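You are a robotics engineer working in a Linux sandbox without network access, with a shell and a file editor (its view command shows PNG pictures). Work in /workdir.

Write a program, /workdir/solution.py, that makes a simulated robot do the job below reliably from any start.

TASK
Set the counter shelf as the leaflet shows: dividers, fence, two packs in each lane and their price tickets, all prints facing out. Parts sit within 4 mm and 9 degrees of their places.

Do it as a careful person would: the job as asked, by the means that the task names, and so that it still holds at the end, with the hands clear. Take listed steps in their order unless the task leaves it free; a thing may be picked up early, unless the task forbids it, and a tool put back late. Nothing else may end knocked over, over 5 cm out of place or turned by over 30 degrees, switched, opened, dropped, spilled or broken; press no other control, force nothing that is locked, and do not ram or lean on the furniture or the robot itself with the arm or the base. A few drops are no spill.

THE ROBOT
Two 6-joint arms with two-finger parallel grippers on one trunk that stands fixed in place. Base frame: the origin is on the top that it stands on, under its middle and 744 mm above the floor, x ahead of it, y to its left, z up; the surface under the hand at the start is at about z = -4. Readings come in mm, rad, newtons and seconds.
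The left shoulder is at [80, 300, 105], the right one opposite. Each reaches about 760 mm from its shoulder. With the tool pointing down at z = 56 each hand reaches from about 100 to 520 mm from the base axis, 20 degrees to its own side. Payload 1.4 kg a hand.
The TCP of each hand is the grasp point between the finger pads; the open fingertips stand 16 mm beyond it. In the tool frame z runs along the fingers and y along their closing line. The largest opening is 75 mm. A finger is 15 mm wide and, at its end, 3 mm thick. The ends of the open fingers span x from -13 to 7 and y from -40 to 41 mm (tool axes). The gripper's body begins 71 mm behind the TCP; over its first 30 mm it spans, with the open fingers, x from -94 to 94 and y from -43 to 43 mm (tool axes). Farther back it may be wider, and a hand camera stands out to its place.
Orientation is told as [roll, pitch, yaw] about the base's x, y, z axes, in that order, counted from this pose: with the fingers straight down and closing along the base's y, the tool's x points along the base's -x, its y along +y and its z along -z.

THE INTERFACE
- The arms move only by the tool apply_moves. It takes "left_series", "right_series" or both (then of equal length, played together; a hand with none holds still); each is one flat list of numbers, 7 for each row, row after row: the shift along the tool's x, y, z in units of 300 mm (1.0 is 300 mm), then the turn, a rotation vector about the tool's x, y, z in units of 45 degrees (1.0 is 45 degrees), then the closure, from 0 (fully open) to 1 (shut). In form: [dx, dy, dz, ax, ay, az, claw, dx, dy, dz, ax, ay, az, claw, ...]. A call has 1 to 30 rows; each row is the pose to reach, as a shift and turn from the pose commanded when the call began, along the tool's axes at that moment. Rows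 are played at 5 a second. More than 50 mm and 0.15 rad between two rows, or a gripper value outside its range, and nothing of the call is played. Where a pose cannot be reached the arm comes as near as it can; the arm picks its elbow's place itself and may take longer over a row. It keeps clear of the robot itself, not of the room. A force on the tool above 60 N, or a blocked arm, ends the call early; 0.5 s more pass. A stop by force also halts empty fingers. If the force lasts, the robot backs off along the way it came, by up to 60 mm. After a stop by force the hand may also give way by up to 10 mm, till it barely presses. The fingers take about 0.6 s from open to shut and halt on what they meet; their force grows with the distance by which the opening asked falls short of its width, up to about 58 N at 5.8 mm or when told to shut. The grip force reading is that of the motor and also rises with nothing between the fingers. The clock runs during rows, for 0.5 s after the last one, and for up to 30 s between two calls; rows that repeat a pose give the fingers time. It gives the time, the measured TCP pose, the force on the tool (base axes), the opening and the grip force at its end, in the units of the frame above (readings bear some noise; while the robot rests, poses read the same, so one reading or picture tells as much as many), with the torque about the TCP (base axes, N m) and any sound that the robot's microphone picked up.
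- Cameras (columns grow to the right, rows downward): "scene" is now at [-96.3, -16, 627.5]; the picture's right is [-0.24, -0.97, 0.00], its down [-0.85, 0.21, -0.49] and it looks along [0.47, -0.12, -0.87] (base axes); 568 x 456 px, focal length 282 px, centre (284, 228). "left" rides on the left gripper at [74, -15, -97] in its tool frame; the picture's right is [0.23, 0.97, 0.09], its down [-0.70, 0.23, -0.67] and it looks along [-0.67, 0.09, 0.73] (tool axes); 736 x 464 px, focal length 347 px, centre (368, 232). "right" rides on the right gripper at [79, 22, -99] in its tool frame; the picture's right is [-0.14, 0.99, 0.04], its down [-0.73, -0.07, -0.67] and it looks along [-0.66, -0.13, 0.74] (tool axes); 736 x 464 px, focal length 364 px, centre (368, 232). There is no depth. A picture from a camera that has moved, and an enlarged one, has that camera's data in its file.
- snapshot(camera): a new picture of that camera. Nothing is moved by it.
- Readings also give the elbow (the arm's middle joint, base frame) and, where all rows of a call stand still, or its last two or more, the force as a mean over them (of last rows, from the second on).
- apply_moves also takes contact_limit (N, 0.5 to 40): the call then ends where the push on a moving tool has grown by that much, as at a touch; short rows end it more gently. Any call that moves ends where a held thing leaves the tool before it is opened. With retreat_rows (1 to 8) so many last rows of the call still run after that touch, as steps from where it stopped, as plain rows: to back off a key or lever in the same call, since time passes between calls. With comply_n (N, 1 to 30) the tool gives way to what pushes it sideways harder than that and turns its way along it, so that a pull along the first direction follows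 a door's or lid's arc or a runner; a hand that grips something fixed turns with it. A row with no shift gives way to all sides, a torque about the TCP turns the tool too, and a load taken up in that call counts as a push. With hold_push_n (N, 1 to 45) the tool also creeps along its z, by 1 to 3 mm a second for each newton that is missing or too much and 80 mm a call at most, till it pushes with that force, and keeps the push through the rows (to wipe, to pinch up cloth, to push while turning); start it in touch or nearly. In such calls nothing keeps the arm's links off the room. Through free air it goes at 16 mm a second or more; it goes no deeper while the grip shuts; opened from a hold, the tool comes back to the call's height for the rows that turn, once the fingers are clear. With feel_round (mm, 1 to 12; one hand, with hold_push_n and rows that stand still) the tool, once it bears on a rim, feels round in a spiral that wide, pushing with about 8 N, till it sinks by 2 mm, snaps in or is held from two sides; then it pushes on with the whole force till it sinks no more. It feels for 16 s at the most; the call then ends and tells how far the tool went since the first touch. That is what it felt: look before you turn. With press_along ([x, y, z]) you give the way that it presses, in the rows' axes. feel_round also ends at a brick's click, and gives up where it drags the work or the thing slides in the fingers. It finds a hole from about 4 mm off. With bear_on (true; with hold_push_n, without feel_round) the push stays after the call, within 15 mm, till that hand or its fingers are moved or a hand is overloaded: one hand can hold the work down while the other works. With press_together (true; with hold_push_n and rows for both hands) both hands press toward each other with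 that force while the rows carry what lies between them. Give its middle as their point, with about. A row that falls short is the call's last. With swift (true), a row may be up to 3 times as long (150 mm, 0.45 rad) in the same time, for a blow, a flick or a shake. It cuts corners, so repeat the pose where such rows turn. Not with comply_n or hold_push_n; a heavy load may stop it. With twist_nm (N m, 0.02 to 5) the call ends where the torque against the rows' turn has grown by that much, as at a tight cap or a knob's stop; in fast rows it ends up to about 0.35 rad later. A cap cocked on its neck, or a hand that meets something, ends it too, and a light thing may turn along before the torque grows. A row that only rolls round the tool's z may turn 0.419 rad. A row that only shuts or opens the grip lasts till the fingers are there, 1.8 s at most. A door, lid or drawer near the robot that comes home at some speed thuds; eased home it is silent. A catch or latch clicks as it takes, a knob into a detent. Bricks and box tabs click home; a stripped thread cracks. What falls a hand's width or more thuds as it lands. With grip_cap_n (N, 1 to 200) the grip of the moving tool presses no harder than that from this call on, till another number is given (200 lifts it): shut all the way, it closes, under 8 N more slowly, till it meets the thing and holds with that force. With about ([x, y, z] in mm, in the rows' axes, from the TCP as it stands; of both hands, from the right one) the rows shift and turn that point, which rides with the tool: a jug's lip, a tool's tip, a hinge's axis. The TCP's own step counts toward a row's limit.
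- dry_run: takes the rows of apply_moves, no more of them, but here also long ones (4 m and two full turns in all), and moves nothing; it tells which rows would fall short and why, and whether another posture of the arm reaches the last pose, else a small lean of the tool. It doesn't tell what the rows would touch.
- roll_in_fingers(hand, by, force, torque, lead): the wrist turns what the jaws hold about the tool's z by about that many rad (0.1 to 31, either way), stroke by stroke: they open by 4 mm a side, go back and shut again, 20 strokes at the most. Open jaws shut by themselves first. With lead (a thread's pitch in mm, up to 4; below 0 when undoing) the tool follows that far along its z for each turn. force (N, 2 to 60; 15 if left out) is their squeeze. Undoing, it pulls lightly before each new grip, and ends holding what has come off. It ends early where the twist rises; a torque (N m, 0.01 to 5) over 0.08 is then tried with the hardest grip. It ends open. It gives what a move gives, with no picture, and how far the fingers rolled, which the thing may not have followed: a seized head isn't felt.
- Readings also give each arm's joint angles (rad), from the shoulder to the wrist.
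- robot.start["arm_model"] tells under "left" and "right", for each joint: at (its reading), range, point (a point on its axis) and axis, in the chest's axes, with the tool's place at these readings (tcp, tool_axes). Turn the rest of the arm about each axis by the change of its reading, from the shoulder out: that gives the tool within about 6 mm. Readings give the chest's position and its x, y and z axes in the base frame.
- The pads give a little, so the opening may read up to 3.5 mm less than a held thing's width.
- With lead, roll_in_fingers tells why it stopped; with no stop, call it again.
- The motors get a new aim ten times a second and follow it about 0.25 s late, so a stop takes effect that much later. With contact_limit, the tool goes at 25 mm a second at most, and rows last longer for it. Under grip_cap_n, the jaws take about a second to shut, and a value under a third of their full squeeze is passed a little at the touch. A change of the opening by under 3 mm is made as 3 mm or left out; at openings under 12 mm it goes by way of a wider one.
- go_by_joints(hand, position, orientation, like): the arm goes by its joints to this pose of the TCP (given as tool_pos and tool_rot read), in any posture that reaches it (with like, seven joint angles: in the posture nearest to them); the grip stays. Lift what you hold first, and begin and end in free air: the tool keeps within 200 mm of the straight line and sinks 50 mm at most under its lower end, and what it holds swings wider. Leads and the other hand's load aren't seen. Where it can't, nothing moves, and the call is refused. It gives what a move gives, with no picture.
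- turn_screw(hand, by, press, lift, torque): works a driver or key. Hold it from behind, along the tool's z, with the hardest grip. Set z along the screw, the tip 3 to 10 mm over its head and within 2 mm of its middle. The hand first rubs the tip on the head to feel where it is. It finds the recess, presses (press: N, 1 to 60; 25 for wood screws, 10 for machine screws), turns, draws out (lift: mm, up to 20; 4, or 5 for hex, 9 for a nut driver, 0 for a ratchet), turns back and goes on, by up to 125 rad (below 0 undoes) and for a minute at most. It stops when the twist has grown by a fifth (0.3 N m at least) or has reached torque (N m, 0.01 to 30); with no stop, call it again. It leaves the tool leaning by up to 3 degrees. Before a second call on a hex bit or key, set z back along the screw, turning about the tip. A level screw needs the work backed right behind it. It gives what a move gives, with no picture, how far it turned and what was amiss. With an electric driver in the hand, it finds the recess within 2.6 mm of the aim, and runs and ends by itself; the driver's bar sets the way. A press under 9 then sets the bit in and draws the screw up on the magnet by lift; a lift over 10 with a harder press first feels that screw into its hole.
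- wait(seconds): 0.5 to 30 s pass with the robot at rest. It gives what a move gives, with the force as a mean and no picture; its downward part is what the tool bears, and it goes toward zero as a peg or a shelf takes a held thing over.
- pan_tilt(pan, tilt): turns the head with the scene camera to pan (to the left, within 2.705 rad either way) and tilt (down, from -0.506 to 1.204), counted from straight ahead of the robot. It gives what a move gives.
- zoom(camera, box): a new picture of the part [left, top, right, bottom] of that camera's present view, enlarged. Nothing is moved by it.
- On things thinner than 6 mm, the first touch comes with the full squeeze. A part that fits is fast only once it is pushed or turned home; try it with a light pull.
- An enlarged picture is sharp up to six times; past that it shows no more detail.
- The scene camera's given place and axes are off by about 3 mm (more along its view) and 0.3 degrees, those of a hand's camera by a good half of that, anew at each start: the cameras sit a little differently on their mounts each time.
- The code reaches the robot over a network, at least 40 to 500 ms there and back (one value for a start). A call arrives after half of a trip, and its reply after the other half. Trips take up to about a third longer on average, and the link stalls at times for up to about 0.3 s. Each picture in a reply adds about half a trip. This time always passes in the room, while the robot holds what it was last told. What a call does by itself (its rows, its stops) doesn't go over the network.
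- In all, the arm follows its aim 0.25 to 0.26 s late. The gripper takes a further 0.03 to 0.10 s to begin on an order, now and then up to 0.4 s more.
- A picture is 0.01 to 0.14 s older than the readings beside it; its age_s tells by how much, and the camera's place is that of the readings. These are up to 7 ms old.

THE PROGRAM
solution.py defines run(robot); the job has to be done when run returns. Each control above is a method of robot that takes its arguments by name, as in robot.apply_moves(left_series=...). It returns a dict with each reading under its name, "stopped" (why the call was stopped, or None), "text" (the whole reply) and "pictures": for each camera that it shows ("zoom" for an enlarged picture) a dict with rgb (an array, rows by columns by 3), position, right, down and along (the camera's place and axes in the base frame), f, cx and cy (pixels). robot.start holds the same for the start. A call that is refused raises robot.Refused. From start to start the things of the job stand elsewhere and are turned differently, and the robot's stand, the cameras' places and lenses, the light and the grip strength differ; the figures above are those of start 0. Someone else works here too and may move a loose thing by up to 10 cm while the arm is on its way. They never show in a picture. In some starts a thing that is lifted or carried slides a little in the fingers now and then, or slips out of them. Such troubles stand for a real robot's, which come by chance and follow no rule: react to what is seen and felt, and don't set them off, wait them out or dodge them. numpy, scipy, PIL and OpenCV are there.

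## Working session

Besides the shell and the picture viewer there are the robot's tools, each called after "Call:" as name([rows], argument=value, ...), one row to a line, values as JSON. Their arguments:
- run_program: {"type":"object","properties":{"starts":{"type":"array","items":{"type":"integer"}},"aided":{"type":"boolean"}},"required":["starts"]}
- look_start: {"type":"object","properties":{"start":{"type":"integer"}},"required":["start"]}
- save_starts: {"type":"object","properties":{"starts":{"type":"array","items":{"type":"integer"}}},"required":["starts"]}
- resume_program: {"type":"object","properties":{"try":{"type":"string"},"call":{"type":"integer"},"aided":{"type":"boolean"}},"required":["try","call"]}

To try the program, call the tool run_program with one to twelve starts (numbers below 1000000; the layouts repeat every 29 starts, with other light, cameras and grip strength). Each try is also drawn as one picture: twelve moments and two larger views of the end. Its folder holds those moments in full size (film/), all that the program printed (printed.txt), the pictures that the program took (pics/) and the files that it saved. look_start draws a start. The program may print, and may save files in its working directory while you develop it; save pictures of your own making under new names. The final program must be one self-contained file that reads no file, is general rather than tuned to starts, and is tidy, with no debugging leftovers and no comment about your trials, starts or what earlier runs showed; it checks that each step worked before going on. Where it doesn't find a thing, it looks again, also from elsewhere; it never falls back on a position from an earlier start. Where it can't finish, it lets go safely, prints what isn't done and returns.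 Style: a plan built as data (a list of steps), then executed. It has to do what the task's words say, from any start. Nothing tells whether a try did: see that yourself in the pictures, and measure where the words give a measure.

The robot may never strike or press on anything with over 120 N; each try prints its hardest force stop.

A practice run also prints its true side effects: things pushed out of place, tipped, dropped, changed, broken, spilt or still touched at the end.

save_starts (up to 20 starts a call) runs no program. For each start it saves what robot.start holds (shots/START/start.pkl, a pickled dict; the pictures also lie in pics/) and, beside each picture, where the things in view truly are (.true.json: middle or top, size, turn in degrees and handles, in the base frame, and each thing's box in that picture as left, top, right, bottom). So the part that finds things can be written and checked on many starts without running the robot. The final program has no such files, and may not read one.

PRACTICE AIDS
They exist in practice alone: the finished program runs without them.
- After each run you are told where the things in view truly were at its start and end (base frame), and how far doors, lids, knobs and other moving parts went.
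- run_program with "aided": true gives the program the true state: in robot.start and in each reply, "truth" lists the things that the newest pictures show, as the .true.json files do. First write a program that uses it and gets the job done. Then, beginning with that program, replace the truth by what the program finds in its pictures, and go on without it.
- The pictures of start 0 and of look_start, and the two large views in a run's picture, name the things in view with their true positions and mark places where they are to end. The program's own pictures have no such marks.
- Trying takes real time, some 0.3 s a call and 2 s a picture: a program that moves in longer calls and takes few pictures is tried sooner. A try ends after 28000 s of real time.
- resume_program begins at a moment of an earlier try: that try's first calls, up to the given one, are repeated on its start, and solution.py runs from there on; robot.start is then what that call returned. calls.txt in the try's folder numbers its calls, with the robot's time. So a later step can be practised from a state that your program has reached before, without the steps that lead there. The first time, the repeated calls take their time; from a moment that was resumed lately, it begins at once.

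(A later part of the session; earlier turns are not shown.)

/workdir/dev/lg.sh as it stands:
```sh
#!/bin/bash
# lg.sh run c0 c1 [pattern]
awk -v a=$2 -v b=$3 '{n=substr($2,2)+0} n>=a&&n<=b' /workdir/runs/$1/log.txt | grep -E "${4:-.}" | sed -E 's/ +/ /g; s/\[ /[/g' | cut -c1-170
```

```bash
cd /workdir && cat src/75_work.py src/80_job.py
```

```text
# ---------------------------------------------------------------------------
# Taking and placing
# ---------------------------------------------------------------------------

# The red and the orange packs are light cartons that dent easily. Below 8 N the fingers close unevenly.
GRIP_FORCE = {"red pack": 8.0, "orange pack": 8.0, "pack": 12, "divider": 35, "fence": 45, "ticket": 30}
# Under a cap on their force the fingers close in steps of 3 mm. With this much play, the last step meets a carton
# softly. Only without a cap do they take an opening exactly.
RUN_UP, NO_CAP = 8.9, 200
# From this height on a part is so far in its slot that it slides home when it is let go.
SLIDES_HOME = {"divider": 6.0, "fence": 6.5, "ticket": 3.5}
# Where to aim, along and across a part, at each try to set it down.
AIMS = np.array([(0, 0, 0), (0, 0, 0), (0, 1.2, 0), (0, -1.2, 0), (1.8, 0, 0), (-1.8, 0, 0)])


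class Worker(Scout):
    """Carries out moves."""

    def __init__(self, robot):
        super().__init__(robot)
        self.move = None
        self.way_out = None  # the shift that frees the hand, while it is among things

    @property
    def is_holding(self):
        return any(arm.part for arm in self.rig.arms)

    def postures(self, site):
        postures = site.postures(self.move.arm, self.move.grip, margin=0.02, lean=0.1)
        if postures is None:
            raise Setback(f"the {self.move.arm.hand} arm can't reach")
        return postures

    def open_to(self, opening):
        part = self.move.part
        self.rig.open_to(self.move.arm, opening, GRIP_FORCE.get(str(part), GRIP_FORCE[part.kind]))

    def open_at(self, site):
        """Open the fingers as far as the room at this site allows."""
        arm, width = self.move.arm, self.move.grip.width
        space = Room(self.world, arm, [self.move.part]).gaps(self.postures(site)[:2], width + LEAST_PLAY)[:, 1].min()
        self.open_to(width + np.clip(space + LEAST_PLAY / 2, LEAST_PLAY, MOST_PLAY))

    def fingers_hold(self):
        arm, width = self.move.arm, self.move.grip.width
        return arm.grip_force > 1.5 and max(1.5, width / 2 - 3) < arm.opening < width + 3

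    def find_again(self, spread):
        """Check that the part to be taken is where the move has it."""
        arm, part, planned = self.move.arm, self.move.part, self.move.part.at
        view = self.look(arm)
        if (not self.refit(part, [view], spread)
                and self.refit(part, [view, self.scene_view_of(part, planned)], spread) is False):
            self.world.lose(part)
            raise Setback(f"the {part} is not where it was")
        self.world.note_facing(view, [part])
        if gap(planned, part.at)[1] > 1:
            raise Setback(f"the {part} faces the other way")

    def take(self, move):
        """Go to a part, close in on it by the hand's camera, grip it and lift it clear."""
        arm, part, grip = move.arm, move.part, move.grip
        self.move = move
        self.arrive(arm, self.postures(move.source)[1])
        self.open_at(move.source)
        self.find_again(3.5)
        self.way_out, aim = move.source.way_out(grip), grip.tool @ move.source.slant
        for shift, across in ((move.source.way_out(grip, 6), 2), (0 * UP, 1.3)):
            for _ in range(3):
                self.rig.settle(arm, self.line(arm, shifted(part.at @ aim, shift), FINGERTIP, 4))
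                self.find_again(1.5)
                off = np.abs((inverse(arm.tool()) @ shifted(part.at @ aim, shift))[:3, 3]) / (3, across, 2.5)
                if off.max() < 1:
                    break
            if off.max() > 3:
                raise Setback(f"the fingers don't get round the {part}")
        self.close_on_part()
        tool = arm.tool()
        self.rig.settle(arm, self.line(arm, shifted(tool, move.source.entry), self.foot, 3))
        self.rig.follow(arm, self.line(arm, shifted(tool, move.source.hover), self.foot, 8))
        self.way_out = None

    def take_run_up(self):
        """Set the opening from which to close on a carton. A small change has to go by way of another opening."""
        arm, opening = self.move.arm, self.move.grip.width + RUN_UP
        if abs(arm.opening - opening) < 3.5:
            self.open_to(opening - 5)
        self.rig.open_to(arm, opening, NO_CAP)

    def close_on_part(self):
        """The fingers bring the part into their middle plane, and leave it as it lies in that plane."""
        arm, part, planned = self.move.arm, self.move.part, inverse(self.move.grip.tool)
        seen = inverse(arm.tool()) @ part.at
        if part.kind == "pack":
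            self.take_run_up()
        self.open_to(0)
        self.world.put(part, None)
        if not self.fingers_hold():
            self.open_at(self.move.source)
            raise Setback(f"the fingers missed the {part}")
        swing = vector_of(seen[:3, :3] @ planned[:3, :3].T)[1]
        self.rig.load(arm, part, pose(seen[:3, 3] * (1, 0, 1), rot_y(swing) @ planned[:3, :3]))

    @property
    def foot(self):
        """The middle of the held part's underside, in the tool's frame."""
        return apply(self.move.arm.held(), -UP * self.move.part.half[2])

    def views_at(self, site):
        """The hand's view and the scene camera's view of a site."""
        if site.seat is None:
            return [self.look(self.move.arm), self.scene_view_of(self.move.part, site.at)]
        scene = self.world.balance(self.watch_shelf())
        return [self.look_at_shelf(self.move.arm), scene]

    def check_hold(self, views=None):
        """Measure where the held part is."""
        arm = self.move.arm
        verdicts = arm.watch_part(*(views or self.views_at(self.move.target)), bodies(self.world.known))
        if not self.fingers_hold() or (False in verdicts and True not in verdicts):
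            raise Setback(f"the {arm.part} is not seen in the fingers")

    def show_part(self):
        """Hold the part up to the scene camera, and measure there how it sits in the fingers."""
        arm, part, scene = self.move.arm, self.move.part, View(self.rig.pictures["scene"], blockers=POLE)
        outline = apply(arm.held(), part.shape.lines(part.scale)[::4, :3])

        def merit(q):
            tool = arm.tool(q)
            body = arm_body(arm.hand, q) + gripper_body(arm.opening, arm.mount[:3, 3]).placed(tool)
            squareness = abs(unit(scene.eye - tool[:3, 3]) @ tool[:3, 1])
            return scene.sees(apply(tool, outline), body, 20).mean() * min(squareness, 0.6)

        self.go(arm, next(self.lookouts(arm, merit), (0, READY))[1])
        self.check_hold([self.look(arm), self.scene_view_of(part, arm.tool() @ arm.held())])

    def goal(self, shift):
        """The pose of the tool that has the held part so far from its target."""
        site = self.move.target
        at = site.at if site.seat is None else self.world.shelf.at @ site.seat
        return shifted(at @ inverse(self.move.arm.held()), shift)

    def misses(self, shift):
        """How far each corner of the held part's foot is off this goal: along, across and up."""
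        arm = self.move.arm
        corners = apply(arm.held(), SIGNS[::2] * arm.part.half)
        return (apply(arm.tool(), corners) - apply(self.goal(shift), corners)) @ self.move.target.at[:3, :3]

    def glide_to(self, shift):
        """Bring the held part so far from its target. Returns how far above that the hand stays."""
        return self.rig.glide(self.move.arm, self.line(self.move.arm, self.goal(shift), self.foot, 2.5))[2]

    def line_up(self, aside):
        """Bring the held part over its entry, till the cameras show it there."""
        arm, site = self.move.arm, self.move.target
        for _ in range(4):
            self.rig.settle(arm, self.line(arm, self.goal(site.entry + aside), self.foot, 4))
            self.check_hold()
            if np.all(np.abs(self.misses(site.entry + aside)) < ((1.3, 1.0, 4) if site.slotted else (2, 2, 5))):
                break
        self.way_out = site.entry

    def lower(self, aside, *depths):
        """Lower the held part till it bears, to each of these depths below its target in turn."""
        start = self.move.target.entry[2]
        for height in (*np.linspace(start, -depths[0], 2 + int(start / 11))[1:-1], *np.negative(depths)):
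            lag = self.glide_to(height * UP + aside)
            if lag > 6 or (self.move.target.slotted and height + lag < 1.5):
                break
        return height + lag

    def push_into_slot(self, aside):
        self.lower(aside, 1, 4)
        self.check_hold()
        return self.misses(0 * UP)[:, 2].max() < SLIDES_HOME[self.move.part.kind]

    def stand_on_table(self, aside):
        height = self.lower(aside, 1, 5, 9, 13)
        self.glide_to(height * UP + aside)
        return height < 10

    def stand_in_lane(self, aside):
        if self.lower(aside, -2) > 7:
            return False
        shift = aside + 2 * UP
        for _ in range(2):
            self.check_hold()
            for _ in range(5):
                off = self.move.target.at[:3, :3] @ self.misses(1.2 * UP).mean(axis=0)
                if np.linalg.norm(off[:2]) < 1 and off[2] < 2:
                    break
                shift = shift - 0.4 * off.clip(-2, 2)
                self.glide_to(shift)
        return np.all(np.abs(self.misses(0 * UP).mean(axis=0)) < (2, 2, 4.5))

    def set_down(self, aside):
        """Bring the held part from its entry to rest. Returns whether it got there."""
        site = self.move.target
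        if site.seat is None:
            return self.stand_on_table(aside)
        return self.push_into_slot(aside) if site.slotted else self.stand_in_lane(aside)

    def leave(self, move):
        """Carry the held part to the move's target, set it down there, let go and see that it stays."""
        site, self.move = move.target, move
        self.arrive(move.arm, self.postures(site)[3])
        self.check_hold()
        for aside in AIMS @ site.at[:3, :3].T:
            self.line_up(aside)
            if self.set_down(aside):
                return self.let_go()
        raise Setback(f"the {move.part} doesn't go into its place")

    def let_go(self):
        """Open the fingers, draw them out, and see that the part has stayed."""
        world, arm, part, site = self.world, self.move.arm, self.move.part, self.move.target
        tool, spread = arm.tool(), 0.7 if site.slotted else 1.5
        meant, left = self.goal(0 * UP) @ arm.held(), tool @ arm.held()
        self.open_at(site)
        self.rig.unload(arm)
        world.put(part, meant)
        guesses = [meant] + site.slotted * part.ways_to_rest(left)[:1]
        self.way_out = None
        self.rig.glide(arm, self.line(arm, shifted(tool, site.way_out(self.move.grip)), FINGERTIP, 3))
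        views = self.views_at(site)
        if not any(self.refit(part, some, spread, guesses) for some in (views, views[:1])):
            views = self.look_closer(part, spread, guesses)
        world.note_facing(views[0], [part])

    def lay_down(self):
        """Lower the held part till it bears on whatever is below, let go and withdraw."""
        arm = self.move.arm
        tool, part = arm.tool(), arm.part
        for depth in np.arange(10, tool[2, 3] - TABLE, 10):
            if self.rig.glide(arm, self.line(arm, shifted(tool, -UP * depth), FINGERTIP, 3))[2] > 6:
                break
        part.last = arm.tool() @ arm.held()
        self.open_to(self.move.grip.width + LEAST_PLAY)
        self.rig.unload(arm)
        self.rig.glide(arm, self.line(arm, shifted(arm.tool(), UP * 45), FINGERTIP, 3))

    def back_off(self):
        """After a setback, see whether the part is still held, and draw the hand out from among the things."""
        if self.move is None:
            return
        arm, way, self.way_out = self.move.arm, self.way_out, None
        self.move.part.failed_grips.append(self.move.grip)
        if arm.part and not self.fingers_hold():
            print(f"The {arm.part} has slipped out of the fingers.")
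            arm.part.last = arm.tool() @ arm.held()
            self.rig.unload(arm)
        with suppress(Setback):
            if way is not None:
                self.rig.glide(arm, self.line(arm, shifted(arm.tool(), way), FINGERTIP, 3))


# ---------------------------------------------------------------------------
# The plan
# ---------------------------------------------------------------------------

# How far off its place a part may seem: distance and angle, with room for the cameras' errors.
TOLERANCE = (3.0, math.radians(6))
MOST_TURNS = 5
# What may end an action early: a setback, or a picture that leaves too little to reckon with.
MISHAPS = (Setback, ValueError, IndexError, cv2.error)


@dataclass(eq=False)
class Step:
    """One part to be put at (x, y) of the shelf, turned by yaw."""
    stage: str
    kind: str
    colour: str
    x: float
    y: float
    yaw: float = 0.0
    turns: int = 0  # how often it has been worked at

    def __str__(self):
        return f"{self.colour or ''} {self.kind}".strip()

    def seat(self, part):
        """The part's pose in the shelf's frame."""
        return pose(np.array([self.x, self.y, SEAT_LEVEL]) * part.scale + UP * part.half[2], rot_z(self.yaw))

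    def met_by(self, part, tolerance=TOLERANCE):
        return str(part) == str(self) and part.seat is not None and any(
            np.all(np.less(gap(part.seat @ turn, self.seat(part)), tolerance)) for turn in part.likenesses)

    def claims(self, part):
        """Whether the part is roughly at this step's place."""
        return self.met_by(part, (12.0, math.radians(30)))

    def is_done(self, world):
        return any(map(self.met_by, world.parts))


def build_plan(lanes):
    """The leaflet's steps. In each row the low packs go first, so that the fingers find room beside the others."""
    lane_x = {colour: (lane - 1.5) * LANE_PITCH for lane, colour in enumerate(lanes)}
    plan = [Step("dividers", "divider", None, x, DIVIDER_Y, math.pi / 2) for x in (-LANE_PITCH, 0, LANE_PITCH)]
    plan += [Step("fence", "fence", None, 0, FENCE_Y)]
    for stage, y in (("back row", BACK_ROW_Y), ("front row", FRONT_ROW_Y)):
        plan += [Step(stage, "pack", colour, lane_x[colour], y) for colour in sorted(lanes, key=PACK_HEIGHT.get)]
    return plan + [Step("tickets", "ticket", colour, lane_x[colour], TICKET_Y) for colour in lanes]


def advance(worker, step, plan):
    """Make one move toward the step's end."""
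    world, arms = worker.world, worker.rig.arms
    worker.watch_shelf()
    if worker.is_holding:
        worker.show_part()
        move = choose_move(world, arms, [worker.move.part], step.seat(worker.move.part), worker.move)
        if move is None:
            raise Setback(f"no way is found to set the {step} down")
        return worker.leave(move)
    worker.watch_loose_parts()
    for part in world.missing:
        if part.last is not None:
            worker.hunt(part)
    parts = [part for part in world.parts
             if str(part) == str(step) and not any(other.claims(part) for other in plan if other is not step)]
    if all(part.at is None for part in parts) or world.missing != worker.given_up:
        worker.survey()
    parts = [part for part in parts if part.at is not None]
    if not parts:
        raise Setback(f"no {step} is to be seen")
    for part in parts:
        worker.check_facing(part)
    move = choose_next_move(world, arms, parts, step.seat(parts[0]))
    if move is None:
        raise Setback(f"no way is found to bring the {step} to its place")
    if move.arm.sightings < ENOUGH_SIGHTINGS:
        return worker.calibrate(move.arm)
    worker.take(move)
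    worker.watch_shelf()
    return worker.leave(move)


def put_aside(worker):
    """Stand the held part on a free spot of the table."""
    move = choose_way_aside(worker.world, worker.move.part, worker.move.present_hold(worker.world))
    if move is None:
        raise Setback(f"no spot is found for the {worker.move.part}")
    worker.leave(move)


def attempt(worker, action, *arguments):
    """Do an action; if it meets a setback, tell of it and free the hand. Returns whether it went through."""
    try:
        action(worker, *arguments)
    except MISHAPS as mishap:
        print(f"Setback: {mishap}.")
        worker.back_off()
        return False
    return True


def insist(worker, action):
    """Attempt an action till it goes through, three times at the most."""
    return any(attempt(worker, action) for _ in range(3))


def persist(worker, is_done, action, *arguments):
    """Repeat an action till its end is reached, or it has met too many setbacks. Returns whether it is reached."""
    setbacks = 0
    for _ in range(12):
        if is_done() or setbacks >= 5:
            break
        setbacks += not attempt(worker, action, *arguments)
    return is_done()


def work_at(worker, step, plan):
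    """Give a step one turn. Returns whether the hands are free afterwards."""
    step.turns += 1
    persist(worker, lambda: step.is_done(worker.world), advance, step, plan)
    return any(persist(worker, lambda: not worker.is_holding, action) for action in (put_aside, Worker.lay_down))


def carry_out(worker, steps, plan):
    """Do these steps and check them; what is amiss gets another turn. Returns whether the hands are free."""
    for _ in range(3):
        due = [step for step in steps if step.turns < MOST_TURNS and not step.is_done(worker.world)]
        if not due:
            break
        if not all(work_at(worker, step, plan) for step in due):
            return False
        insist(worker, Worker.review)
    return True


def run(robot):
    """Read the leaflet, build the plan from it, and carry that out stage by stage."""
    worker = Worker(robot)
    world = worker.world
    for arm in worker.rig.arms:
        with suppress(Setback):
            worker.rig.wake(arm)
    if not persist(worker, lambda: world.lanes, Worker.survey):
        print("Not done: the shelf and its leaflet were not found, so nothing was moved.")
        return
    plan = build_plan(world.lanes)
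    begun = []
    for _, stage in itertools.groupby(plan, key=lambda step: step.stage):
        begun += stage
        if not carry_out(worker, begun, plan):
            break
    insist(worker, Worker.park)
    undone = [f"{step} ({step.stage})" for step in plan if not step.is_done(world)]
    print(f"Not done: {', '.join(undone)}." if undone else "The shelf is set as the leaflet shows.")
```

```bash
cd /workdir && bash dev/lg.sh 056_start100 30 100 | head -120
```

```text
 31 c37 MOVE divider ('right', 'shelf', 0.6, [262.0, -23.0], [334.0, -142.0], 'z', [-0.17, 0.0, -0.98], 'y', [0.0, 1.0, 0.0])
 44 c40 locate r True #2 s0.70/2312 [-4. 13. 12.8 4. -1. -2.1]
 52 c43 locate r True #3 s0.71/1518 [-6.5 -8.3 -2.1 -1.4 0.3 -0.4]
 59 c46 locate r True #4 s0.73/2764 [-2.5 3.5 4.9 1. 0. -0.2]
 64 c49 locate r True #5 s0.76/947 [-0.2 -3.2 -1.5 -0.9 0.1 0. ]
 69 c52 locate r True #6 s0.61/908 [-0.5 2.7 2.7 0.5 -0. -0.2]
 69 c57 MOVE divider ('right', 'shelf', 0.3, [260.0, 41.0], [334.0, -142.0], 'z', [0.34, 0.0, -0.94], 'y', [0.0, -1.0, 0.0])
 85 c61 locate r True s0.68/389 [-5. -1.7 0.6 0.2 0.4 0.4]
 88 c62 open 13.4 15.0 0.1
 88 c63 locate r True s0.65/441 [-0.6 -0.3 0.9 -0.1 0.8 -0.1]
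 88 c63 refit divider True #8 s0.95/55 [-0.9 -0. 0. 0. 0. -0.2] front 0.0 False ERR [-1.4 -0. -0.1] t0
 92 c64 glide 3 off [0.7 0.9 -0.1] trim [0. 0. 0.]
 92 c65 locate r True s0.65/411 [0.1 -0.4 0.3 0. 0.6 -0.2]
 92 c65 refit divider True #9 s0.79/60 [0.2 -0.2 -0. 0. 0. -0.1] front 0.0 False ERR [-1.2 -0.2 -0.1] t0
 96 c66 glide 7 off [-0.1 0.7 0.9] trim [-0.2 -0.3 0. ]
 96 c67 locate r True s0.64/376 [1.6 -0.6 -0.6 0.2 0.4 0.3]
 96 c67 refit divider True #10 s0.77/71 [-0.4 -0.1 -0. 0. -0. -0.1] front 0.0 False ERR [-1.6 -0.3 -0.1] t0
 98 c68 open 0 3.0 35.2
 101 c69 glide 6 off [-0.9 -0. -1.3] trim [-0.2 -0.5 0. ]
 110 c73 STOPPED stopped in row 14 (right hand): the held thing left the tool; the commanded pose is now the measured one
 110 c73 SOUND heard: thud
 113 c73 PRINT Setback: the right arm: stopped in row 14 (right hand): the held thing left the tool; the commanded pose is now the measured one.
 113 c73 PRINT The divider has slipped out of the fingers.
 129 c82 locate r True s0.67/2076 [-0.6 0.6 -2.1 0. 0.2 0.2]
 129 c82 anyhow divider 2 0.59 [437. -197. 51.] ERR [115.6 -48.1 30.6] t90
 140 c84 locate r True s0.85/814 [-1. -0.5 -1.8 -0.1 0.2 -0.1]
 140 c84 anyhow divider 3 0.26 [438. -198. 49.] ERR [116.5 -48.9 28.9] t90
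 161 c86 locate r True s0.78/1216 [-1.2 -0.3 -0.3 0.2 0.4 0.3]
 161 c86 anyhow divider 4 0.81 [320. -152. 21.] ERR [-0.8 -0.4 0.3] t90
 189 c88 locate r True s0.79/1759 [0.9 0.5 -1.5 -0.2 0.4 -0.3]
 189 c88 anyhow divider 5 0.81 [320. -152. 20.] ERR [-0.8 -0.3 0.3] t90
 189 c88 refit divider True #11 s0.88/137 [-0.4 -0. -0.1 0. 0. 0.1] front 0.0 False ERR [-1.6 -0.4 -0. ] t0
 189 c88 refit divider True #12 s0.84/136 [0.8 0.1 0.3 -0. -0. 0.1] front 0.0 False ERR [-2.9 -0.6 0.1] t0
 189 c88 refit fence True #13 s0.81/930 [-0.4 -0.1 0. 0. 0. 0. ] front 0.0 False ERR [-0.5 -0.3 0.4] t0
 189 c88 refit yellow pack True #14 s0.72/382 [-0.2 -0. 0.2 -0.1 -0. -0.3] front 0.0 False ERR [0.2 0.8 -0.1] t0
 189 c88 refit red pack True #15 s0.85/555 [-0.5 0.1 -0.1 -0. -0. 0.4] front 0.4 False ERR [-0.4 -0.5 -0.2] t0
 189 c88 refit orange pack True #16 s0.85/480 [-0.6 0.3 0.2 -0.2 0.1 -0. ] front 0.6 False ERR [-0.7 -0.1 -0.1] t0
 189 c88 refit yellow pack True #17 s0.81/397 [0.5 0.2 -0.7 -0. -0. 0.6] front 0.7 False ERR [-1.2 -0.3 -0.9] t0
 189 c88 HUNT divider (array([320., -152., 20.]), [-0.21, 0.98, 0.0]) top 0.0 front 0.0 ERR [-0.8 -0.3 0.3] t90
 189 c88 PRINT Setback: min() iterable argument is empty.
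 189 c90 PRINT Setback: min() iterable argument is empty.
 189 c92 PRINT Setback: min() iterable argument is empty.
 189 c94 PRINT Setback: min() iterable argument is empty.
 189 c94 STEP divider None False
 189 c96 PRINT Setback: min() iterable argument is empty.
 189 c98 PRINT Setback: min() iterable argument is empty.
 189 c100 PRINT Setback: min() iterable argument is empty.
```

```bash
cd /workdir && cat src/22_things.py src/60_plan.py
```

```text
# ---------------------------------------------------------------------------
# The things of the job
# ---------------------------------------------------------------------------
# Sizes are in mm at scale 1. Seen from its front, a thing's x runs to the right, y away
# and z up. A part's origin is its middle; the shelf's and the leaflet's lie on the table.

COLOURS = ("red", "orange", "yellow", "blue")
PACK_HEIGHT = {"red": 78, "orange": 90, "yellow": 94, "blue": 86}
PLATE_SIZE = {"divider": (84, 4, 46), "fence": (270, 4, 34), "ticket": (46, 4, 34), "sign": (124.5, 3, 112)}
LANE_PITCH, SHELF_FLOOR, SEAT_LEVEL, SHELF_TOP, RACK_FLOOR, RACK_TOP = 68.0, 15.0, 16.0, 128.0, 6.0, 19.0
DIVIDER_Y, FENCE_Y, TICKET_Y, BACK_ROW_Y, FRONT_ROW_Y = 21.4, -28.6, -59.1, 43.5, 0.5
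SLOT_DEPTH = {"divider": 12.0, "fence": 12.0, "ticket": 9.0}
FENCE_STRIPE = ((10.1, 1), (14.4, -1))
LEAFLET_LEAN, LEAFLET_FOOT = math.radians(30), 4.5
# The turns in which a box rests on a face.
UPRIGHT, UPSIDE_DOWN = np.eye(3), np.diag([-1.0, 1.0, -1.0])
LYING = [turn(side * math.pi / 2).round() for turn in (rot_x, rot_y) for side in (-1, 1)]
RESTS = [UPRIGHT, *LYING, UPSIDE_DOWN]
HALF_TURN, HEADSTAND = pose(rotation=rot_z(math.pi)), pose(rotation=UPSIDE_DOWN)


def rest_of(at):
    return max(RESTS, key=lambda rest: rest[2] @ at[2, :3])


def lean_of(at):
    """The turn that would lay the uppermost face of a box in this pose level."""
    return np.cross(at[:3, :3] @ rest_of(at)[2], UP)


def shelf_shape():
    """The empty shelf: floor, back wall with its header, side walls, slots and guides."""
    shape = Shape(boxes([(-142.8, 142.8), (-69, 69), (3, SHELF_FLOOR)],
                        [(-139.5, 139.5), (65, 68.7), (SHELF_FLOOR, SHELF_TOP)]), spacing=3.5)

    def slot(x, y, half, top):
        shape.body += boxes([(x - half - 4.2, x + half + 4.2), (y - 6.6, y + 6.6), (SHELF_FLOOR, top)])
        own = len(shape.body) - 1
        for out, z, bright, lean, within in ((4.2, top, -1, 0, -1), (1.75, top, 1, 0, own), (0, top - 3.2, 1, 1, own)):
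            a, b = half + out, 2.4 + out
            for side in (-1, 1):
                shape.edge((x - a, y + side * b, z), (x + a, y + side * b, z), (0, side * bright, lean),
                           (0, -0.8 * side * lean, 0.6 * lean), within)
                shape.edge((x + side * a, y - b, z), (x + side * a, y + b, z), (side * bright, 0, lean),
                           (-0.8 * side * lean, 0, 0.6 * lean), within)

    slot(0, FENCE_Y, 135.8, 28.1)
    for lane in range(4):
        slot((lane - 1.5) * LANE_PITCH, TICKET_Y, 23.6, 25.1)
    shape.edge((-142.8, -69, SHELF_FLOOR), (142.8, -69, SHELF_FLOOR), (0, 1, 0), (0, -1, 0))
    for y in (65, 68.7):
        for z in (104.4, SHELF_TOP):
            shape.edge((-139.5, y, z), (139.5, y, z))
    for side in (-1, 1):
        shape.edge((-142.8, side * 69, 3), (142.8, side * 69, 3))
        for z in (3, SHELF_FLOOR):
            shape.edge((side * 142.8, -69, z), (side * 142.8, 69, z))
        for y in (65, 68.7):
            shape.edge((side * 139.5, y, 75), (side * 139.5, y, SHELF_TOP))
        shape.body += boxes([(side * 134, side * 138), (-21.9, 65), (SHELF_FLOOR, 50)])
        shape.body += boxes([(-2, 2), (0, 84), (-25, 0)]).placed(pose((side * 136, -21.9, 50), rot_x(0.28)))
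        for x, bright in ((134, side), (138, -side)):
            shape.edge((side * x, -21.9, 50), (side * x, 65, 75), (bright, 0, 0))
            shape.edge((side * x, -21.9, 28), (side * x, -21.9, 50))
    for x in (-LANE_PITCH, 0, LANE_PITCH):
        shape.body += boxes([(x - 4.5, x + 4.5), (56, 65), (SHELF_FLOOR, 43)],
                            [(x - 4.5, x + 4.5), (-21, -11), (SHELF_FLOOR, 28)])
    return shape


def leaflet_shape():
    """The leaflet: its outline and the frames of its pictures."""
    shape = Shape(boxes([(-210, 210), (0.5, 3), (0, 300)]), spacing=6.0)
    for x in (-210, 210):
        shape.edge((x, 0, 0), (x, 0, 300))
    for x in (-201, -100.5, 0, 100.5, 201):
        shape.edge((x, 0, 7), (x, 0, 269.5))
    for half, z in ((210, 0), (201, 138.5), (201, 269.5), (210, 300)):
        shape.edge((-half, 0, z), (half, 0, z))
    return shape


def box_shape(size, rounding=0.0):
    """A box; one whose upper corners are rounded is white, and its top is brighter than what lies beside it."""
    half = np.array(size) / 2 - 0.15
    shape = Shape(Boxes((0, 0, 0), np.eye(3), half), faint=rounding > 0)
    for corner in SIGNS * half:
        for k in np.flatnonzero((corner < 0) & (half > rounding * (corner[2] > 0))):
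            way, end = np.eye(3)[k], corner * (1 - 2 * np.eye(3)[k])
            bright = (0, -np.sign(corner[1]) * (rounding > 0 and k == 0 and corner[2] > 0), 0)
            shape.edge(corner + way * rounding * (corner[2] > 0), end - way * rounding * (end[2] > 0), bright)
    for corner in SIGNS[1::2] if rounding else ():
        normals = corner * [(math.cos(angle), 0, math.sin(angle)) for angle in np.radians((9, 27, 45, 63, 81))]
        arc = corner * (half - (rounding, 0, rounding)) + rounding * normals
        for a, b in zip(arc, arc[1:]):
            shape.edge(a, b, facing=(0, corner[1], 0), within=0)
        for point, normal in zip(arc, normals) if corner[1] < 0 else ():
            shape.edge(point, point * (1, -1, 1), facing=normal, within=0, contour=True)
    return shape


class Thing:
    """A thing and what is known of it."""

    def __init__(self, kind, colour=None, at=None, scale=1.0):
        self.kind, self.colour, self.at, self.scale = kind, colour, at, scale
        self.paint = colour or ("green" if kind in ("fence", "sign", "shelf") else "white")
        self.hue, self.failed_grips, self.not_at = None, [], []
        self.front, self.top = 0.0, math.inf  # how sure it is which side is its front, and which its top
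        self.last = None  # where it was before it got lost
        self.seat = None  # its pose in the shelf's frame, once it is in there
        self.give = np.zeros(3)  # how far it is pressed in along each axis
        self.likenesses = (np.eye(4), HALF_TURN) if kind in ("divider", "fence") else (np.eye(4),)
        if kind in ("shelf", "leaflet"):
            self.shape = shelf_shape() if kind == "shelf" else leaflet_shape()
        else:
            self.size = PLATE_SIZE.get(kind) or (52, 38, PACK_HEIGHT[colour])
            self.shape = box_shape(self.size, 8.5 * (kind == "divider"))
        if kind == "fence":
            for side, (z, bright) in itertools.product((-1, 1), FENCE_STRIPE):
                self.shape.edge((-134, 1.85 * side, z), (134, 1.85 * side, z), (0, 0, bright), (0, side, 0))

    def __str__(self):
        return f"{self.colour} {self.kind}" if self.colour in COLOURS else self.kind

    @property
    def half(self):
        return self.shape.body.halves[0] * self.scale

    def body(self, at=None):
        return self.shape.body.placed(self.at if at is None else at, self.scale)

    def ways_to_rest(self, at):
        """The poses that it may have there: in a slot, a plate is home, or rides on the rim with one end."""
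        if self.seat is None or self.kind not in SLOT_DEPTH or rest_of(at) is not UPRIGHT:
            return [at]
        home = pose((*at[:2, 3], TABLE + SEAT_LEVEL * self.scale + self.half[2]), rot_z(yaw_of(at)))
        rise = SLOT_DEPTH[self.kind] * self.scale / 2
        return [home, *(home @ pose(UP * rise, rot_y(end * rise / self.half[0])) for end in (-1, 1))]

    def press_in(self, axis, by):
        """Note that a carton has become so much narrower along this axis."""
        if self.kind == "pack":
            self.give = np.maximum(self.give + by * np.abs(axis).round(), 0)
            self.shape = box_shape(self.size - self.give / self.scale)


def bodies(things, but=()):
    return joined(thing.body() for thing in things if thing.at is not None and thing not in but)


# ---------------------------------------------------------------------------
# Choosing grips and routes
# ---------------------------------------------------------------------------

PARKED = np.array([0, -0.6, 1.5, -0.2, 0, 0])
STRETCHED = np.array([0, 0.2, 0.8, -0.2, 0, 0])
READY = np.array([0, -0.45, 1.5, 1.2, 0, 0])
CARRYING = np.array([0, -0.12, 1.35, 1.45, 0, 0])
FINGERTIP = np.array([0.0, 0.0, 15.0])
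# How deep the fingertips go down a part's faces, and how far off its middle.
GRIP_DEPTHS = {"pack": (22, 16), "divider": (20, 15), "fence": (16,), "ticket": (15, 12)}
GRIP_OFFSETS = {"pack": (0, 9, 22), "divider": (0, 14, 28), "fence": (15, 34), "ticket": (0, 10)}
GRIP_TILTS = np.radians((0, 10, 20, 28, 35, 41, 46, 52))
# How much wider than the part the open fingers stand, at the least and at the most.
LEAST_PLAY, MOST_PLAY = 7.0, 18.0
# How high over its seat a part is clear of what guides it there, and how high over a rack.
ENTRY_HEIGHT = {"pack": 53.0, "divider": 35.0, "fence": 21.0, "ticket": 16.0}
RACK_ENTRY = 17.0
# With the hand this clear of the robot's own body, there is no need to ask the robot.
SURELY_ALLOWED = 26.0


@dataclass(eq=False)
class Grip:
    """A way to hold a part."""
    tool: np.ndarray  # the tool's pose in the part's frame
    width: float
    cost: float

    def strain(self, part, rest):
        """How awkward the grip is when the part rests so on the table; infinite if the hand comes too low."""
        height = np.abs(rest[2]) @ part.half
        tool = pose(UP * height, rest) @ self.tool
        if (tool[2, 2] > -0.55 or apply(tool, FINGERTIP)[2] < 2 * height - 34
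                or gripper_body(self.width).placed(tool).corners()[..., 2].min() < 3):
            return math.inf
        return 6 * (1 + tool[2, 2]) ** 2


def grips_on(part, rest):
    """The grips from above on a part that rests so."""
    half, out = np.abs(rest) @ part.half, []
    for closing, flip, tilt, offset, depth in itertools.product(
            np.flatnonzero(half[:2] < (32 if part.kind == "pack" else 3)), (-1, 1), {*GRIP_TILTS, *-GRIP_TILTS},
            {side * offset for offset in GRIP_OFFSETS[part.kind] for side in (-1, 1)}, GRIP_DEPTHS[part.kind]):
        y, along = flip * np.eye(3)[closing], np.eye(3)[1 - closing]
        z = along * math.sin(tilt) - UP * math.cos(tilt)
        tip = along * (offset + 7 * math.sin(tilt)) + UP * (half[2] - depth)
        tool = pose(rotation=rest.T) @ pose(tip - FINGERTIP[2] * z, np.column_stack([np.cross(y, z), y, z]))
        cost = 1.5 * tilt ** 2 + abs(offset) / 30 + (GRIP_DEPTHS[part.kind][0] - depth) / 8
        cost += sum(gap(tool, failed.tool)[1] < 0.3 for failed in part.failed_grips)
        if abs(offset) < half[1 - closing] - 8 and part.body(inverse(tool)).clearance(PALM, 4)[0] > 3:
            out.append(Grip(tool, 2 * half[closing], cost))
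    return out


class Site:
    """A pose in which a part rests, with the shifts to its entry and to where it hovers clear of its neighbours."""

    def __init__(self, world, part, at, slant=0.0):
        self.at, self.seat = at, world.seat_of(at)
        self.slant = pose(rotation=rot_x(slant))  # how the hand leans across the part as it takes it
        self.slotted = self.seat is not None and part.kind != "pack"
        self.upper = at[:3, :3] @ rest_of(at)[2]  # the way that its uppermost face looks
        self.level = max(part.body(at).corners()[0] @ self.upper)
        self.foot = np.array([*at[:2, 3], part.body(at).corners()[..., 2].min()])
        self.entry = self.find_entry(world, part)
        self.hover = self.find_hover(world, part)

    def find_entry(self, world, part):
        """The rise at which the part is clear of the shelf's guides, even if it is a little astray."""
        if self.seat is None:
            return UP * RACK_ENTRY * part.scale
        entry, guides = UP * ENTRY_HEIGHT[part.kind] * part.scale, bodies((world.shelf, *world.seated), [part])
        astray = [(-6, -10, 0), (6, -10, 0)] @ world.shelf.at[:3, :3].T
        while part.body([shifted(self.at, entry + by) for by in astray]).clearance(guides, 2).min() < 2:
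            entry += 3 * UP
        return entry

    def find_hover(self, world, part):
        """The shift, a little beyond the entry, that takes the part farthest from everything else."""
        ways = np.array([(aside * math.cos(turn), aside * math.sin(turn), up) for up in (8, 22, 40)
                         for aside in (0, 12, 24) for turn in np.arange(8) * math.pi / 4 + yaw_of(self.at)])
        others = bodies(world.known, [part]) + world.clutter + POLE.grown(8) + joined(map(stand_body, HANDS))

        def spaces(share):
            return part.body([shifted(self.at, self.entry + share * way) for way in ways]).clearance(others, 18)

        merit = spaces(1) + 3 * np.minimum(spaces(0.5) - spaces(0), 0)
        return self.entry + ways[np.argmax(merit - 0.12 * ways[:, 2] - 0.25 * np.hypot(*ways[:, :2].T))]

    def way_out(self, grip, beyond=20.0):
        """The shift that takes the fingertips so far beyond the part."""
        return self.upper * (self.level + beyond - apply(self.at @ grip.tool, FINGERTIP) @ self.upper)

    def postures(self, arm, grip, margin=0.05, lean=0.0):
        """The postures at rest, with the fingers clear of the part, at the entry and hovering; or None."""
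        tool, out = self.at @ grip.tool @ self.slant, []
        for shift, pivot in ((0 * UP, self.foot), (self.way_out(grip), apply(tool, FINGERTIP)),
                             (self.entry, self.foot), (self.hover, self.foot)):
            out.append(arm.reach_leaning(shifted(tool, shift), pivot + shift, lean + shift[2] / 260, margin))
            if out[-1] is None:
                return None
        return np.array(out)


class Room:
    """The room that one arm has among the things, the walls and the rest of the robot."""

    def __init__(self, world, arm, but=()):
        self.arm, other = arm, HANDS[arm.hand == "left"]
        self.things = bodies(world.known, but)
        self.fixed = self.things + world.clutter + world.walls + boxes([(-150, 1000), (-1500, 1500), (-60, TABLE)])
        self.pillars = (POLE + joined(map(pillar_body, HANDS))).placed(pose(arm.errors[8:11]))
        self.robot = POLE.grown(13) + stand_body(other) + arm_body(other, PARKED)

    def gaps(self, postures, opening, load=Boxes()):
        """For each posture, by how much the load, the fingers, the hand, the links and the robot itself are clear."""
        arm, count = self.arm, len(postures)
        gripper, fingers = gripper_body(opening, arm.mount[:3, 3]), 2 * len(FINGER)
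        near = (gripper + load).placed([arm.tool(q) for q in postures])
        near = near.clearance(self.fixed + self.pillars, 60).reshape(count, -1)
        links = arm_body(arm.hand, [q + arm.bend(q, arm.errors) for q in postures]).placed(pose(arm.errors[8:11]))
        links = links.clearance(self.fixed + self.robot, 70).reshape(count, -1)
        own = []
        for q, row in zip(postures, near):
            joints, _, tool = chain(arm.hand, q)
            rest = stand_body(arm.hand) + arm_body(arm.hand, q)[:4] + self.robot
            spaces = (gripper + load).placed(tool).clearance(rest, 40)
            body, camera, held = np.split(spaces, [len(gripper) - 2, len(gripper)])
            row[len(gripper):] = np.minimum(row[len(gripper):], held + 5)
            own.append(min(body.min() + 6, camera.min() + 16, (joints[4] - arm.base) @ rot_z(q[0])[:, 0] - 30))
        return np.column_stack([near[:, len(gripper):].min(axis=1, initial=60), near[:, :fingers].min(axis=1),
                                near[:, fingers:len(gripper)].min(axis=1) - 3, links[:, 2:].min(axis=1) - 15, own])

    def site_cost(self, part, grip, site):
        """How awkward it is to have the part at this site in this grip; infinite if it can't be done."""
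        postures, shut = site.postures(self.arm, grip), fingers_body(max(0, grip.width - 4))
        if postures is None or shut.placed(site.at @ grip.tool).clearance(self.things, 1).min() < 0:
            return math.inf
        gaps = self.gaps(postures, grip.width + LEAST_PLAY, part.body(inverse(grip.tool)))
        gaps[:3, 0] = 60
        least = gaps.min(axis=0)
        if least.min() < 0 or not all(self.arm.is_allowed(self.arm, q) for q in postures[gaps[:, 4] < SURELY_ALLOWED]):
            return math.inf
        outline, eye = part.shape.rows[::12, :3] * part.scale, (grip.tool @ self.arm.mount)[:3, 3]
        hidden = np.mean([self.things.hide(apply(site.at, eye) + shift, apply(site.at, outline) + shift).any(axis=1)
                          for shift in (0 * UP, site.entry)])
        to_limits = np.minimum(postures[0] - Q_LOW, Q_HIGH - postures[0])
        tight = np.concatenate([1 - least / (10, 5, 14, 40, 42), 1 - to_limits / 0.25]).clip(0)
        stretch = (np.linalg.norm(site.at[:2, 3] - self.arm.base[:2]) - 330) / 250
        straight = max(0.0, 0.9 - postures[0, 2]) / 0.3
        return float(2 * tight @ tight + 3 * hidden ** 2 + stretch ** 2 + (1 + 2 * site.slotted) * straight ** 2)

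    def exits(self, q):
        """The posture itself, and postures in which the tool has risen from there."""
        tool = self.arm.tool(q)
        shifts = [tool[:3, :3] @ aside * (1, 1, 0) + UP * up for up in (45, 110)
                  for aside in ((0, 0, 0), (40, 0, 0), (-40, 0, 0), (0, 40, 0), (0, -40, 0))]
        risen = [self.arm.reach_leaning(shifted(tool, shift), tool[:3, 3] + shift, 0.6) for shift in shifts]
        swung = [q - by * np.array(joints) for by in (0.25, 0.5)
                 for joints in ((0, 1, 0, 0, 0, 0), (0, 0, 1.4, 0, 0, 0))]
        return [q, *(each for each in risen + swung if each is not None and np.all(each > Q_LOW + 0.05))]

    def route(self, start, goal, opening, load=Boxes(), margin=24.0):
        """Postures that lead from start to goal clear of everything, or None. Near its ends the way may be narrow."""
        margins = (margin,) * 4 + (SURELY_ALLOWED + 6,)
        ends = self.gaps([start, goal], opening, load)

        @cache
        def clear(a, b, share):
            path = np.linspace(a, b, 2 + int(way_length([a, b]) / 25))
            for some in (path[first::4] for first in (2, 0, 1, 3) if first < len(path)):
                wanted = np.minimum(*(gaps + 0.06 * (np.abs(some - end) @ LEVERS)[:, None]
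                                      for gaps, end in zip(ends, (start, goal)))).clip(max=margins)
                if np.any(self.gaps(some, opening, load) < wanted - (1 - share) * np.maximum(wanted, 6)):
                    return False
            return True

        ways = []
        for a, b in itertools.product(self.exits(start), self.exits(goal)):
            ways += [[start, a, *(np.r_[end[0], via[1:5], end[5]] for via in vias for end in (a, b)), b, goal]
                     for vias in ((), (CARRYING,), (READY,), (PARKED,))]
        for share, way in itertools.product((0.85, 0.45), sorted(ways, key=way_length)):
            legs = [(tuple(a), tuple(b)) for a, b in zip(way, way[1:])]
            if all(clear(*leg, share) for leg in (legs[0], legs[-1], *legs[1:-1])):
                return way
        return None


@dataclass(eq=False)
class Move:
    """A part to be taken in a grip at one site and left at another. A part that is held has no source."""
    arm: Arm
    part: Thing
    grip: Grip
    source: Site
    target: Site
    cost: float

    def present_hold(self, world):
        """The one way to hold the part that is left once it is in the fingers."""
        return [(0.0, Room(world, self.arm), Grip(inverse(self.arm.held()), self.grip.width, 0.0), None)]

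    def has_routes(self, world):
        """Whether the arm can get to the source, and from there to the target with the part."""
        arm, grip = self.arm, self.grip
        take, put = (site.postures(arm, grip) if site else [arm.q] * 4 for site in (self.source, self.target))
        return (Room(world, arm, [self.part]).route(take[3], put[3], grip.width, self.part.body(inverse(grip.tool)))
                and Room(world, arm).route(arm.q, take[1], grip.width + LEAST_PLAY))


def best_of_each_sort(options, part, rest):
    """Of some ways to hold a part that is to rest so, the best for each arm, site and rough turn of the tool."""
    sorts = {}
    weighed = [(option[0] + option[2].strain(part, rest), option) for option in options if option[0] < math.inf]
    for weight, option in sorted(weighed, key=lambda each: each[0]):
        _, room, grip, site = option
        if weight < math.inf:
            sorts.setdefault((room, site, *np.sign(grip.tool[:3, 1:3].round(2)).ravel()), option)
    return list(sorts.values())


def relay_moves(world, part, takes, puts, rest=UPRIGHT, shunned=Boxes()):
    """Moves to a free spot of the table, where the part rests so that it can be taken in a grip of `puts`."""
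    takes, puts, guesses = best_of_each_sort(takes, part, rest), best_of_each_sort(puts, part, rest), []

    def rough(option, at):
        cost, room, grip, _ = option
        q = room.arm.reach(at @ grip.tool, 0.2)
        stretch = np.linalg.norm(at[:2, 3] - room.arm.base[:2]) - 330
        return math.inf if q is None else cost + grip.cost + (stretch / 250) ** 2 + 0.1 * q[5] ** 2

    for at, space in world.free_poses(part, rest, shunned) if takes and puts else ():
        pair = [min(((rough(option, at), option) for option in options), key=lambda each: each[0])
                for options in (takes, puts)]
        guesses.append((pair[0][0] + pair[1][0] + 12 / space, at, pair[0][1], pair[1][1]))
    moves, risk = [], 1.5 if part.kind == "pack" else 5
    for guess, at, take, put in sorted(guesses, key=lambda each: each[0])[:60]:
        if guess < math.inf and len(moves) < 8:
            site = Site(world, part, at)
            cost = guess + sum(room.site_cost(part, grip, site) for _, room, grip, _ in (take, put))
            if cost < math.inf:
                moves.append(Move(take[1].arm, part, take[2], take[3], site, cost + risk))
    return moves


def first_of(moves):
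    return next(filter(None, moves), None)


def best_move(world, moves):
    moves = sorted(moves, key=lambda each: each.cost)[:6]
    return first_of(move for move in moves if move.cost < math.inf and move.has_routes(world))


def ways_to_hold(world, arms, part, site):
    """Each grip of each arm on the part at this site, as (cost, room, grip, site)."""
    return [(room.site_cost(part, grip, site), room, grip, site)
            for room in [Room(world, arm, [part]) for arm in arms] for grip in grips_on(part, rest_of(site.at))]


def ways_to_take(world, arms, part):
    """The ways to hold a part where it is. If all are cramped, the hand may also slant a little."""
    ways = ways_to_hold(world, arms, part, Site(world, part, part.at))
    for slant in (-0.06, 0.06) if min(way[0] for way in ways) > 2.5 else ():
        site = Site(world, part, part.at, slant)
        ways += [(cost + 0.3, *rest) for cost, *rest in ways_to_hold(world, arms, part, site)]
    return ways


def choose_move(world, arms, parts, seat, begun=None):
    """The best move that brings one of these parts to its seat in the shelf, or to a spot on the way there.

    With a move that is begun, the part stays in its grip.
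    """
    moves, options = [], []
    for part in parts:
        targets = [Site(world, part, world.shelf.at @ seat @ turn) for turn in part.likenesses]
        takes = begun.present_hold(world) if begun else ways_to_take(world, arms, part)
        moves += [Move(room.arm, part, grip, source, target, cost + grip.cost + room.site_cost(part, grip, target))
                  for cost, room, grip, source in takes if cost < math.inf for target in targets]
        options.append((part, takes, targets))
    direct = best_move(world, moves)
    if direct and (begun or direct.cost < 3.5):
        return direct
    relay = best_move(world, [move for part, takes, targets in options for move in relay_moves(
        world, part, takes, [put for target in targets for put in ways_to_hold(world, arms, part, target)])])
    return min(filter(None, (direct, relay)), key=lambda each: each.cost, default=None)


def choose_rolling_move(world, arms, part):
    """A move that stands a fallen part up, or else leaves it where it can be given a quarter turn; or None."""
    if rest_of(part.at) is UPRIGHT:
        return None
    takes, rooms = ways_to_take(world, arms, part), [Room(world, arm, [part]) for arm in arms]

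    def moves(rest, onward):
        puts = [(grip.cost + grip.strain(part, onward), room, grip, None)
                for grip in grips_on(part, rest) for room in rooms]
        return relay_moves(world, part, takes, puts, rest)

    return first_of(best_move(world, [move for rest in rests for move in moves(rest, onward)])
                    for rests, onward in (([UPRIGHT], UPRIGHT), (LYING, UPRIGHT), ([UPSIDE_DOWN], LYING[0])))


def choose_clearing_move(world, arms, part):
    """A move that takes a pack away from beside the part, or None."""
    packs = [each for each in world.loose if each.kind == "pack" and each is not part]
    beside = boxes([(-130, 130)] * 3).placed(part.at)
    for pack in sorted(packs, key=lambda each: gap(each.at, part.at)[0]):
        if gap(pack.at, part.at)[0] < 150:
            takes = ways_to_take(world, arms, pack)
            move = best_move(world, relay_moves(world, pack, takes, takes, shunned=beside))
            if move:
                return move
    return None


def choose_way_aside(world, part, takes):
    """The best move that leaves a part on the table, upright if it can be."""
    return first_of(best_move(world, relay_moves(world, part, takes, takes, rest)) for rest in RESTS)


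def choose_next_move(world, arms, parts, seat):
    """A move toward having one of these parts at the seat. Whatever is amiss there is dealt with first."""
    place = parts[0].body(world.shelf.at @ seat)
    for other in world.seated:
        if other.body().clearance(place, 1)[0] < -3:
            if other not in parts:
                return choose_way_aside(world, other, ways_to_take(world, arms, other))
            parts = [other]
    groups = [group for group in ([part for part in parts if part.seat is not None], parts) if group]
    remedies = choose_rolling_move, choose_clearing_move
    return (first_of(choose_move(world, arms, group, seat) for group in groups)
            or first_of(choose(world, arms, part) for choose in remedies for part in parts))
```

```bash
cd /workdir && ls runs/056_start100 | head -30; ls runs/056_start100/film; ls runs/056_start100/pics | sed -n 20,60p
```

```text
calls.txt
f002loc0.jpg
f003loc0.jpg
f004loc0.jpg
f005loc0.jpg
f006loc0.jpg
f008re0.jpg
f009re0.jpg
f010re0.jpg
f011re0.jpg
f011re1.jpg
f011re2.jpg
f011re3.jpg
f011re4.jpg
f012re0.jpg
f012re1.jpg
f012re2.jpg
f012re3.jpg
f012re4.jpg
f013re0.jpg
f013re1.jpg
f013re2.jpg
f013re3.jpg
f013re4.jpg
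f014re0.jpg
f014re1.jpg
f014re2.jpg
f014re3.jpg
f014re4.jpg
f015re0.jpg
00_0s.png
01_620s.png
02_793s.png
03_816s.png
04_833s.png
05_849s.png
06_851s.png
07_958s.png
08_1167s.png
09_1168s.png
10_1169s.png
11_1186s.png
017_zoom.png
018_zoom.json
018_zoom.png
019_zoom.json
019_zoom.png
020_zoom.json
020_zoom.png
021_zoom.json
021_zoom.png
022_zoom.json
022_zoom.png
024_zoom.json
024_zoom.png
025_zoom.json
025_zoom.png
026_zoom.json
026_zoom.png
027_zoom.json
027_zoom.png
028_scene.json
028_scene.png
032_zoom.json
032_zoom.png
033_scene.json
033_scene.png
044_zoom.json
044_zoom.png
045_right.json
045_right.png
048_zoom.json
048_zoom.png
049_right.json
049_right.png
052_zoom.json
052_zoom.png
053_right.json
053_right.png
056_zoom.json
056_zoom.png
057_right.json
057_right.png
```

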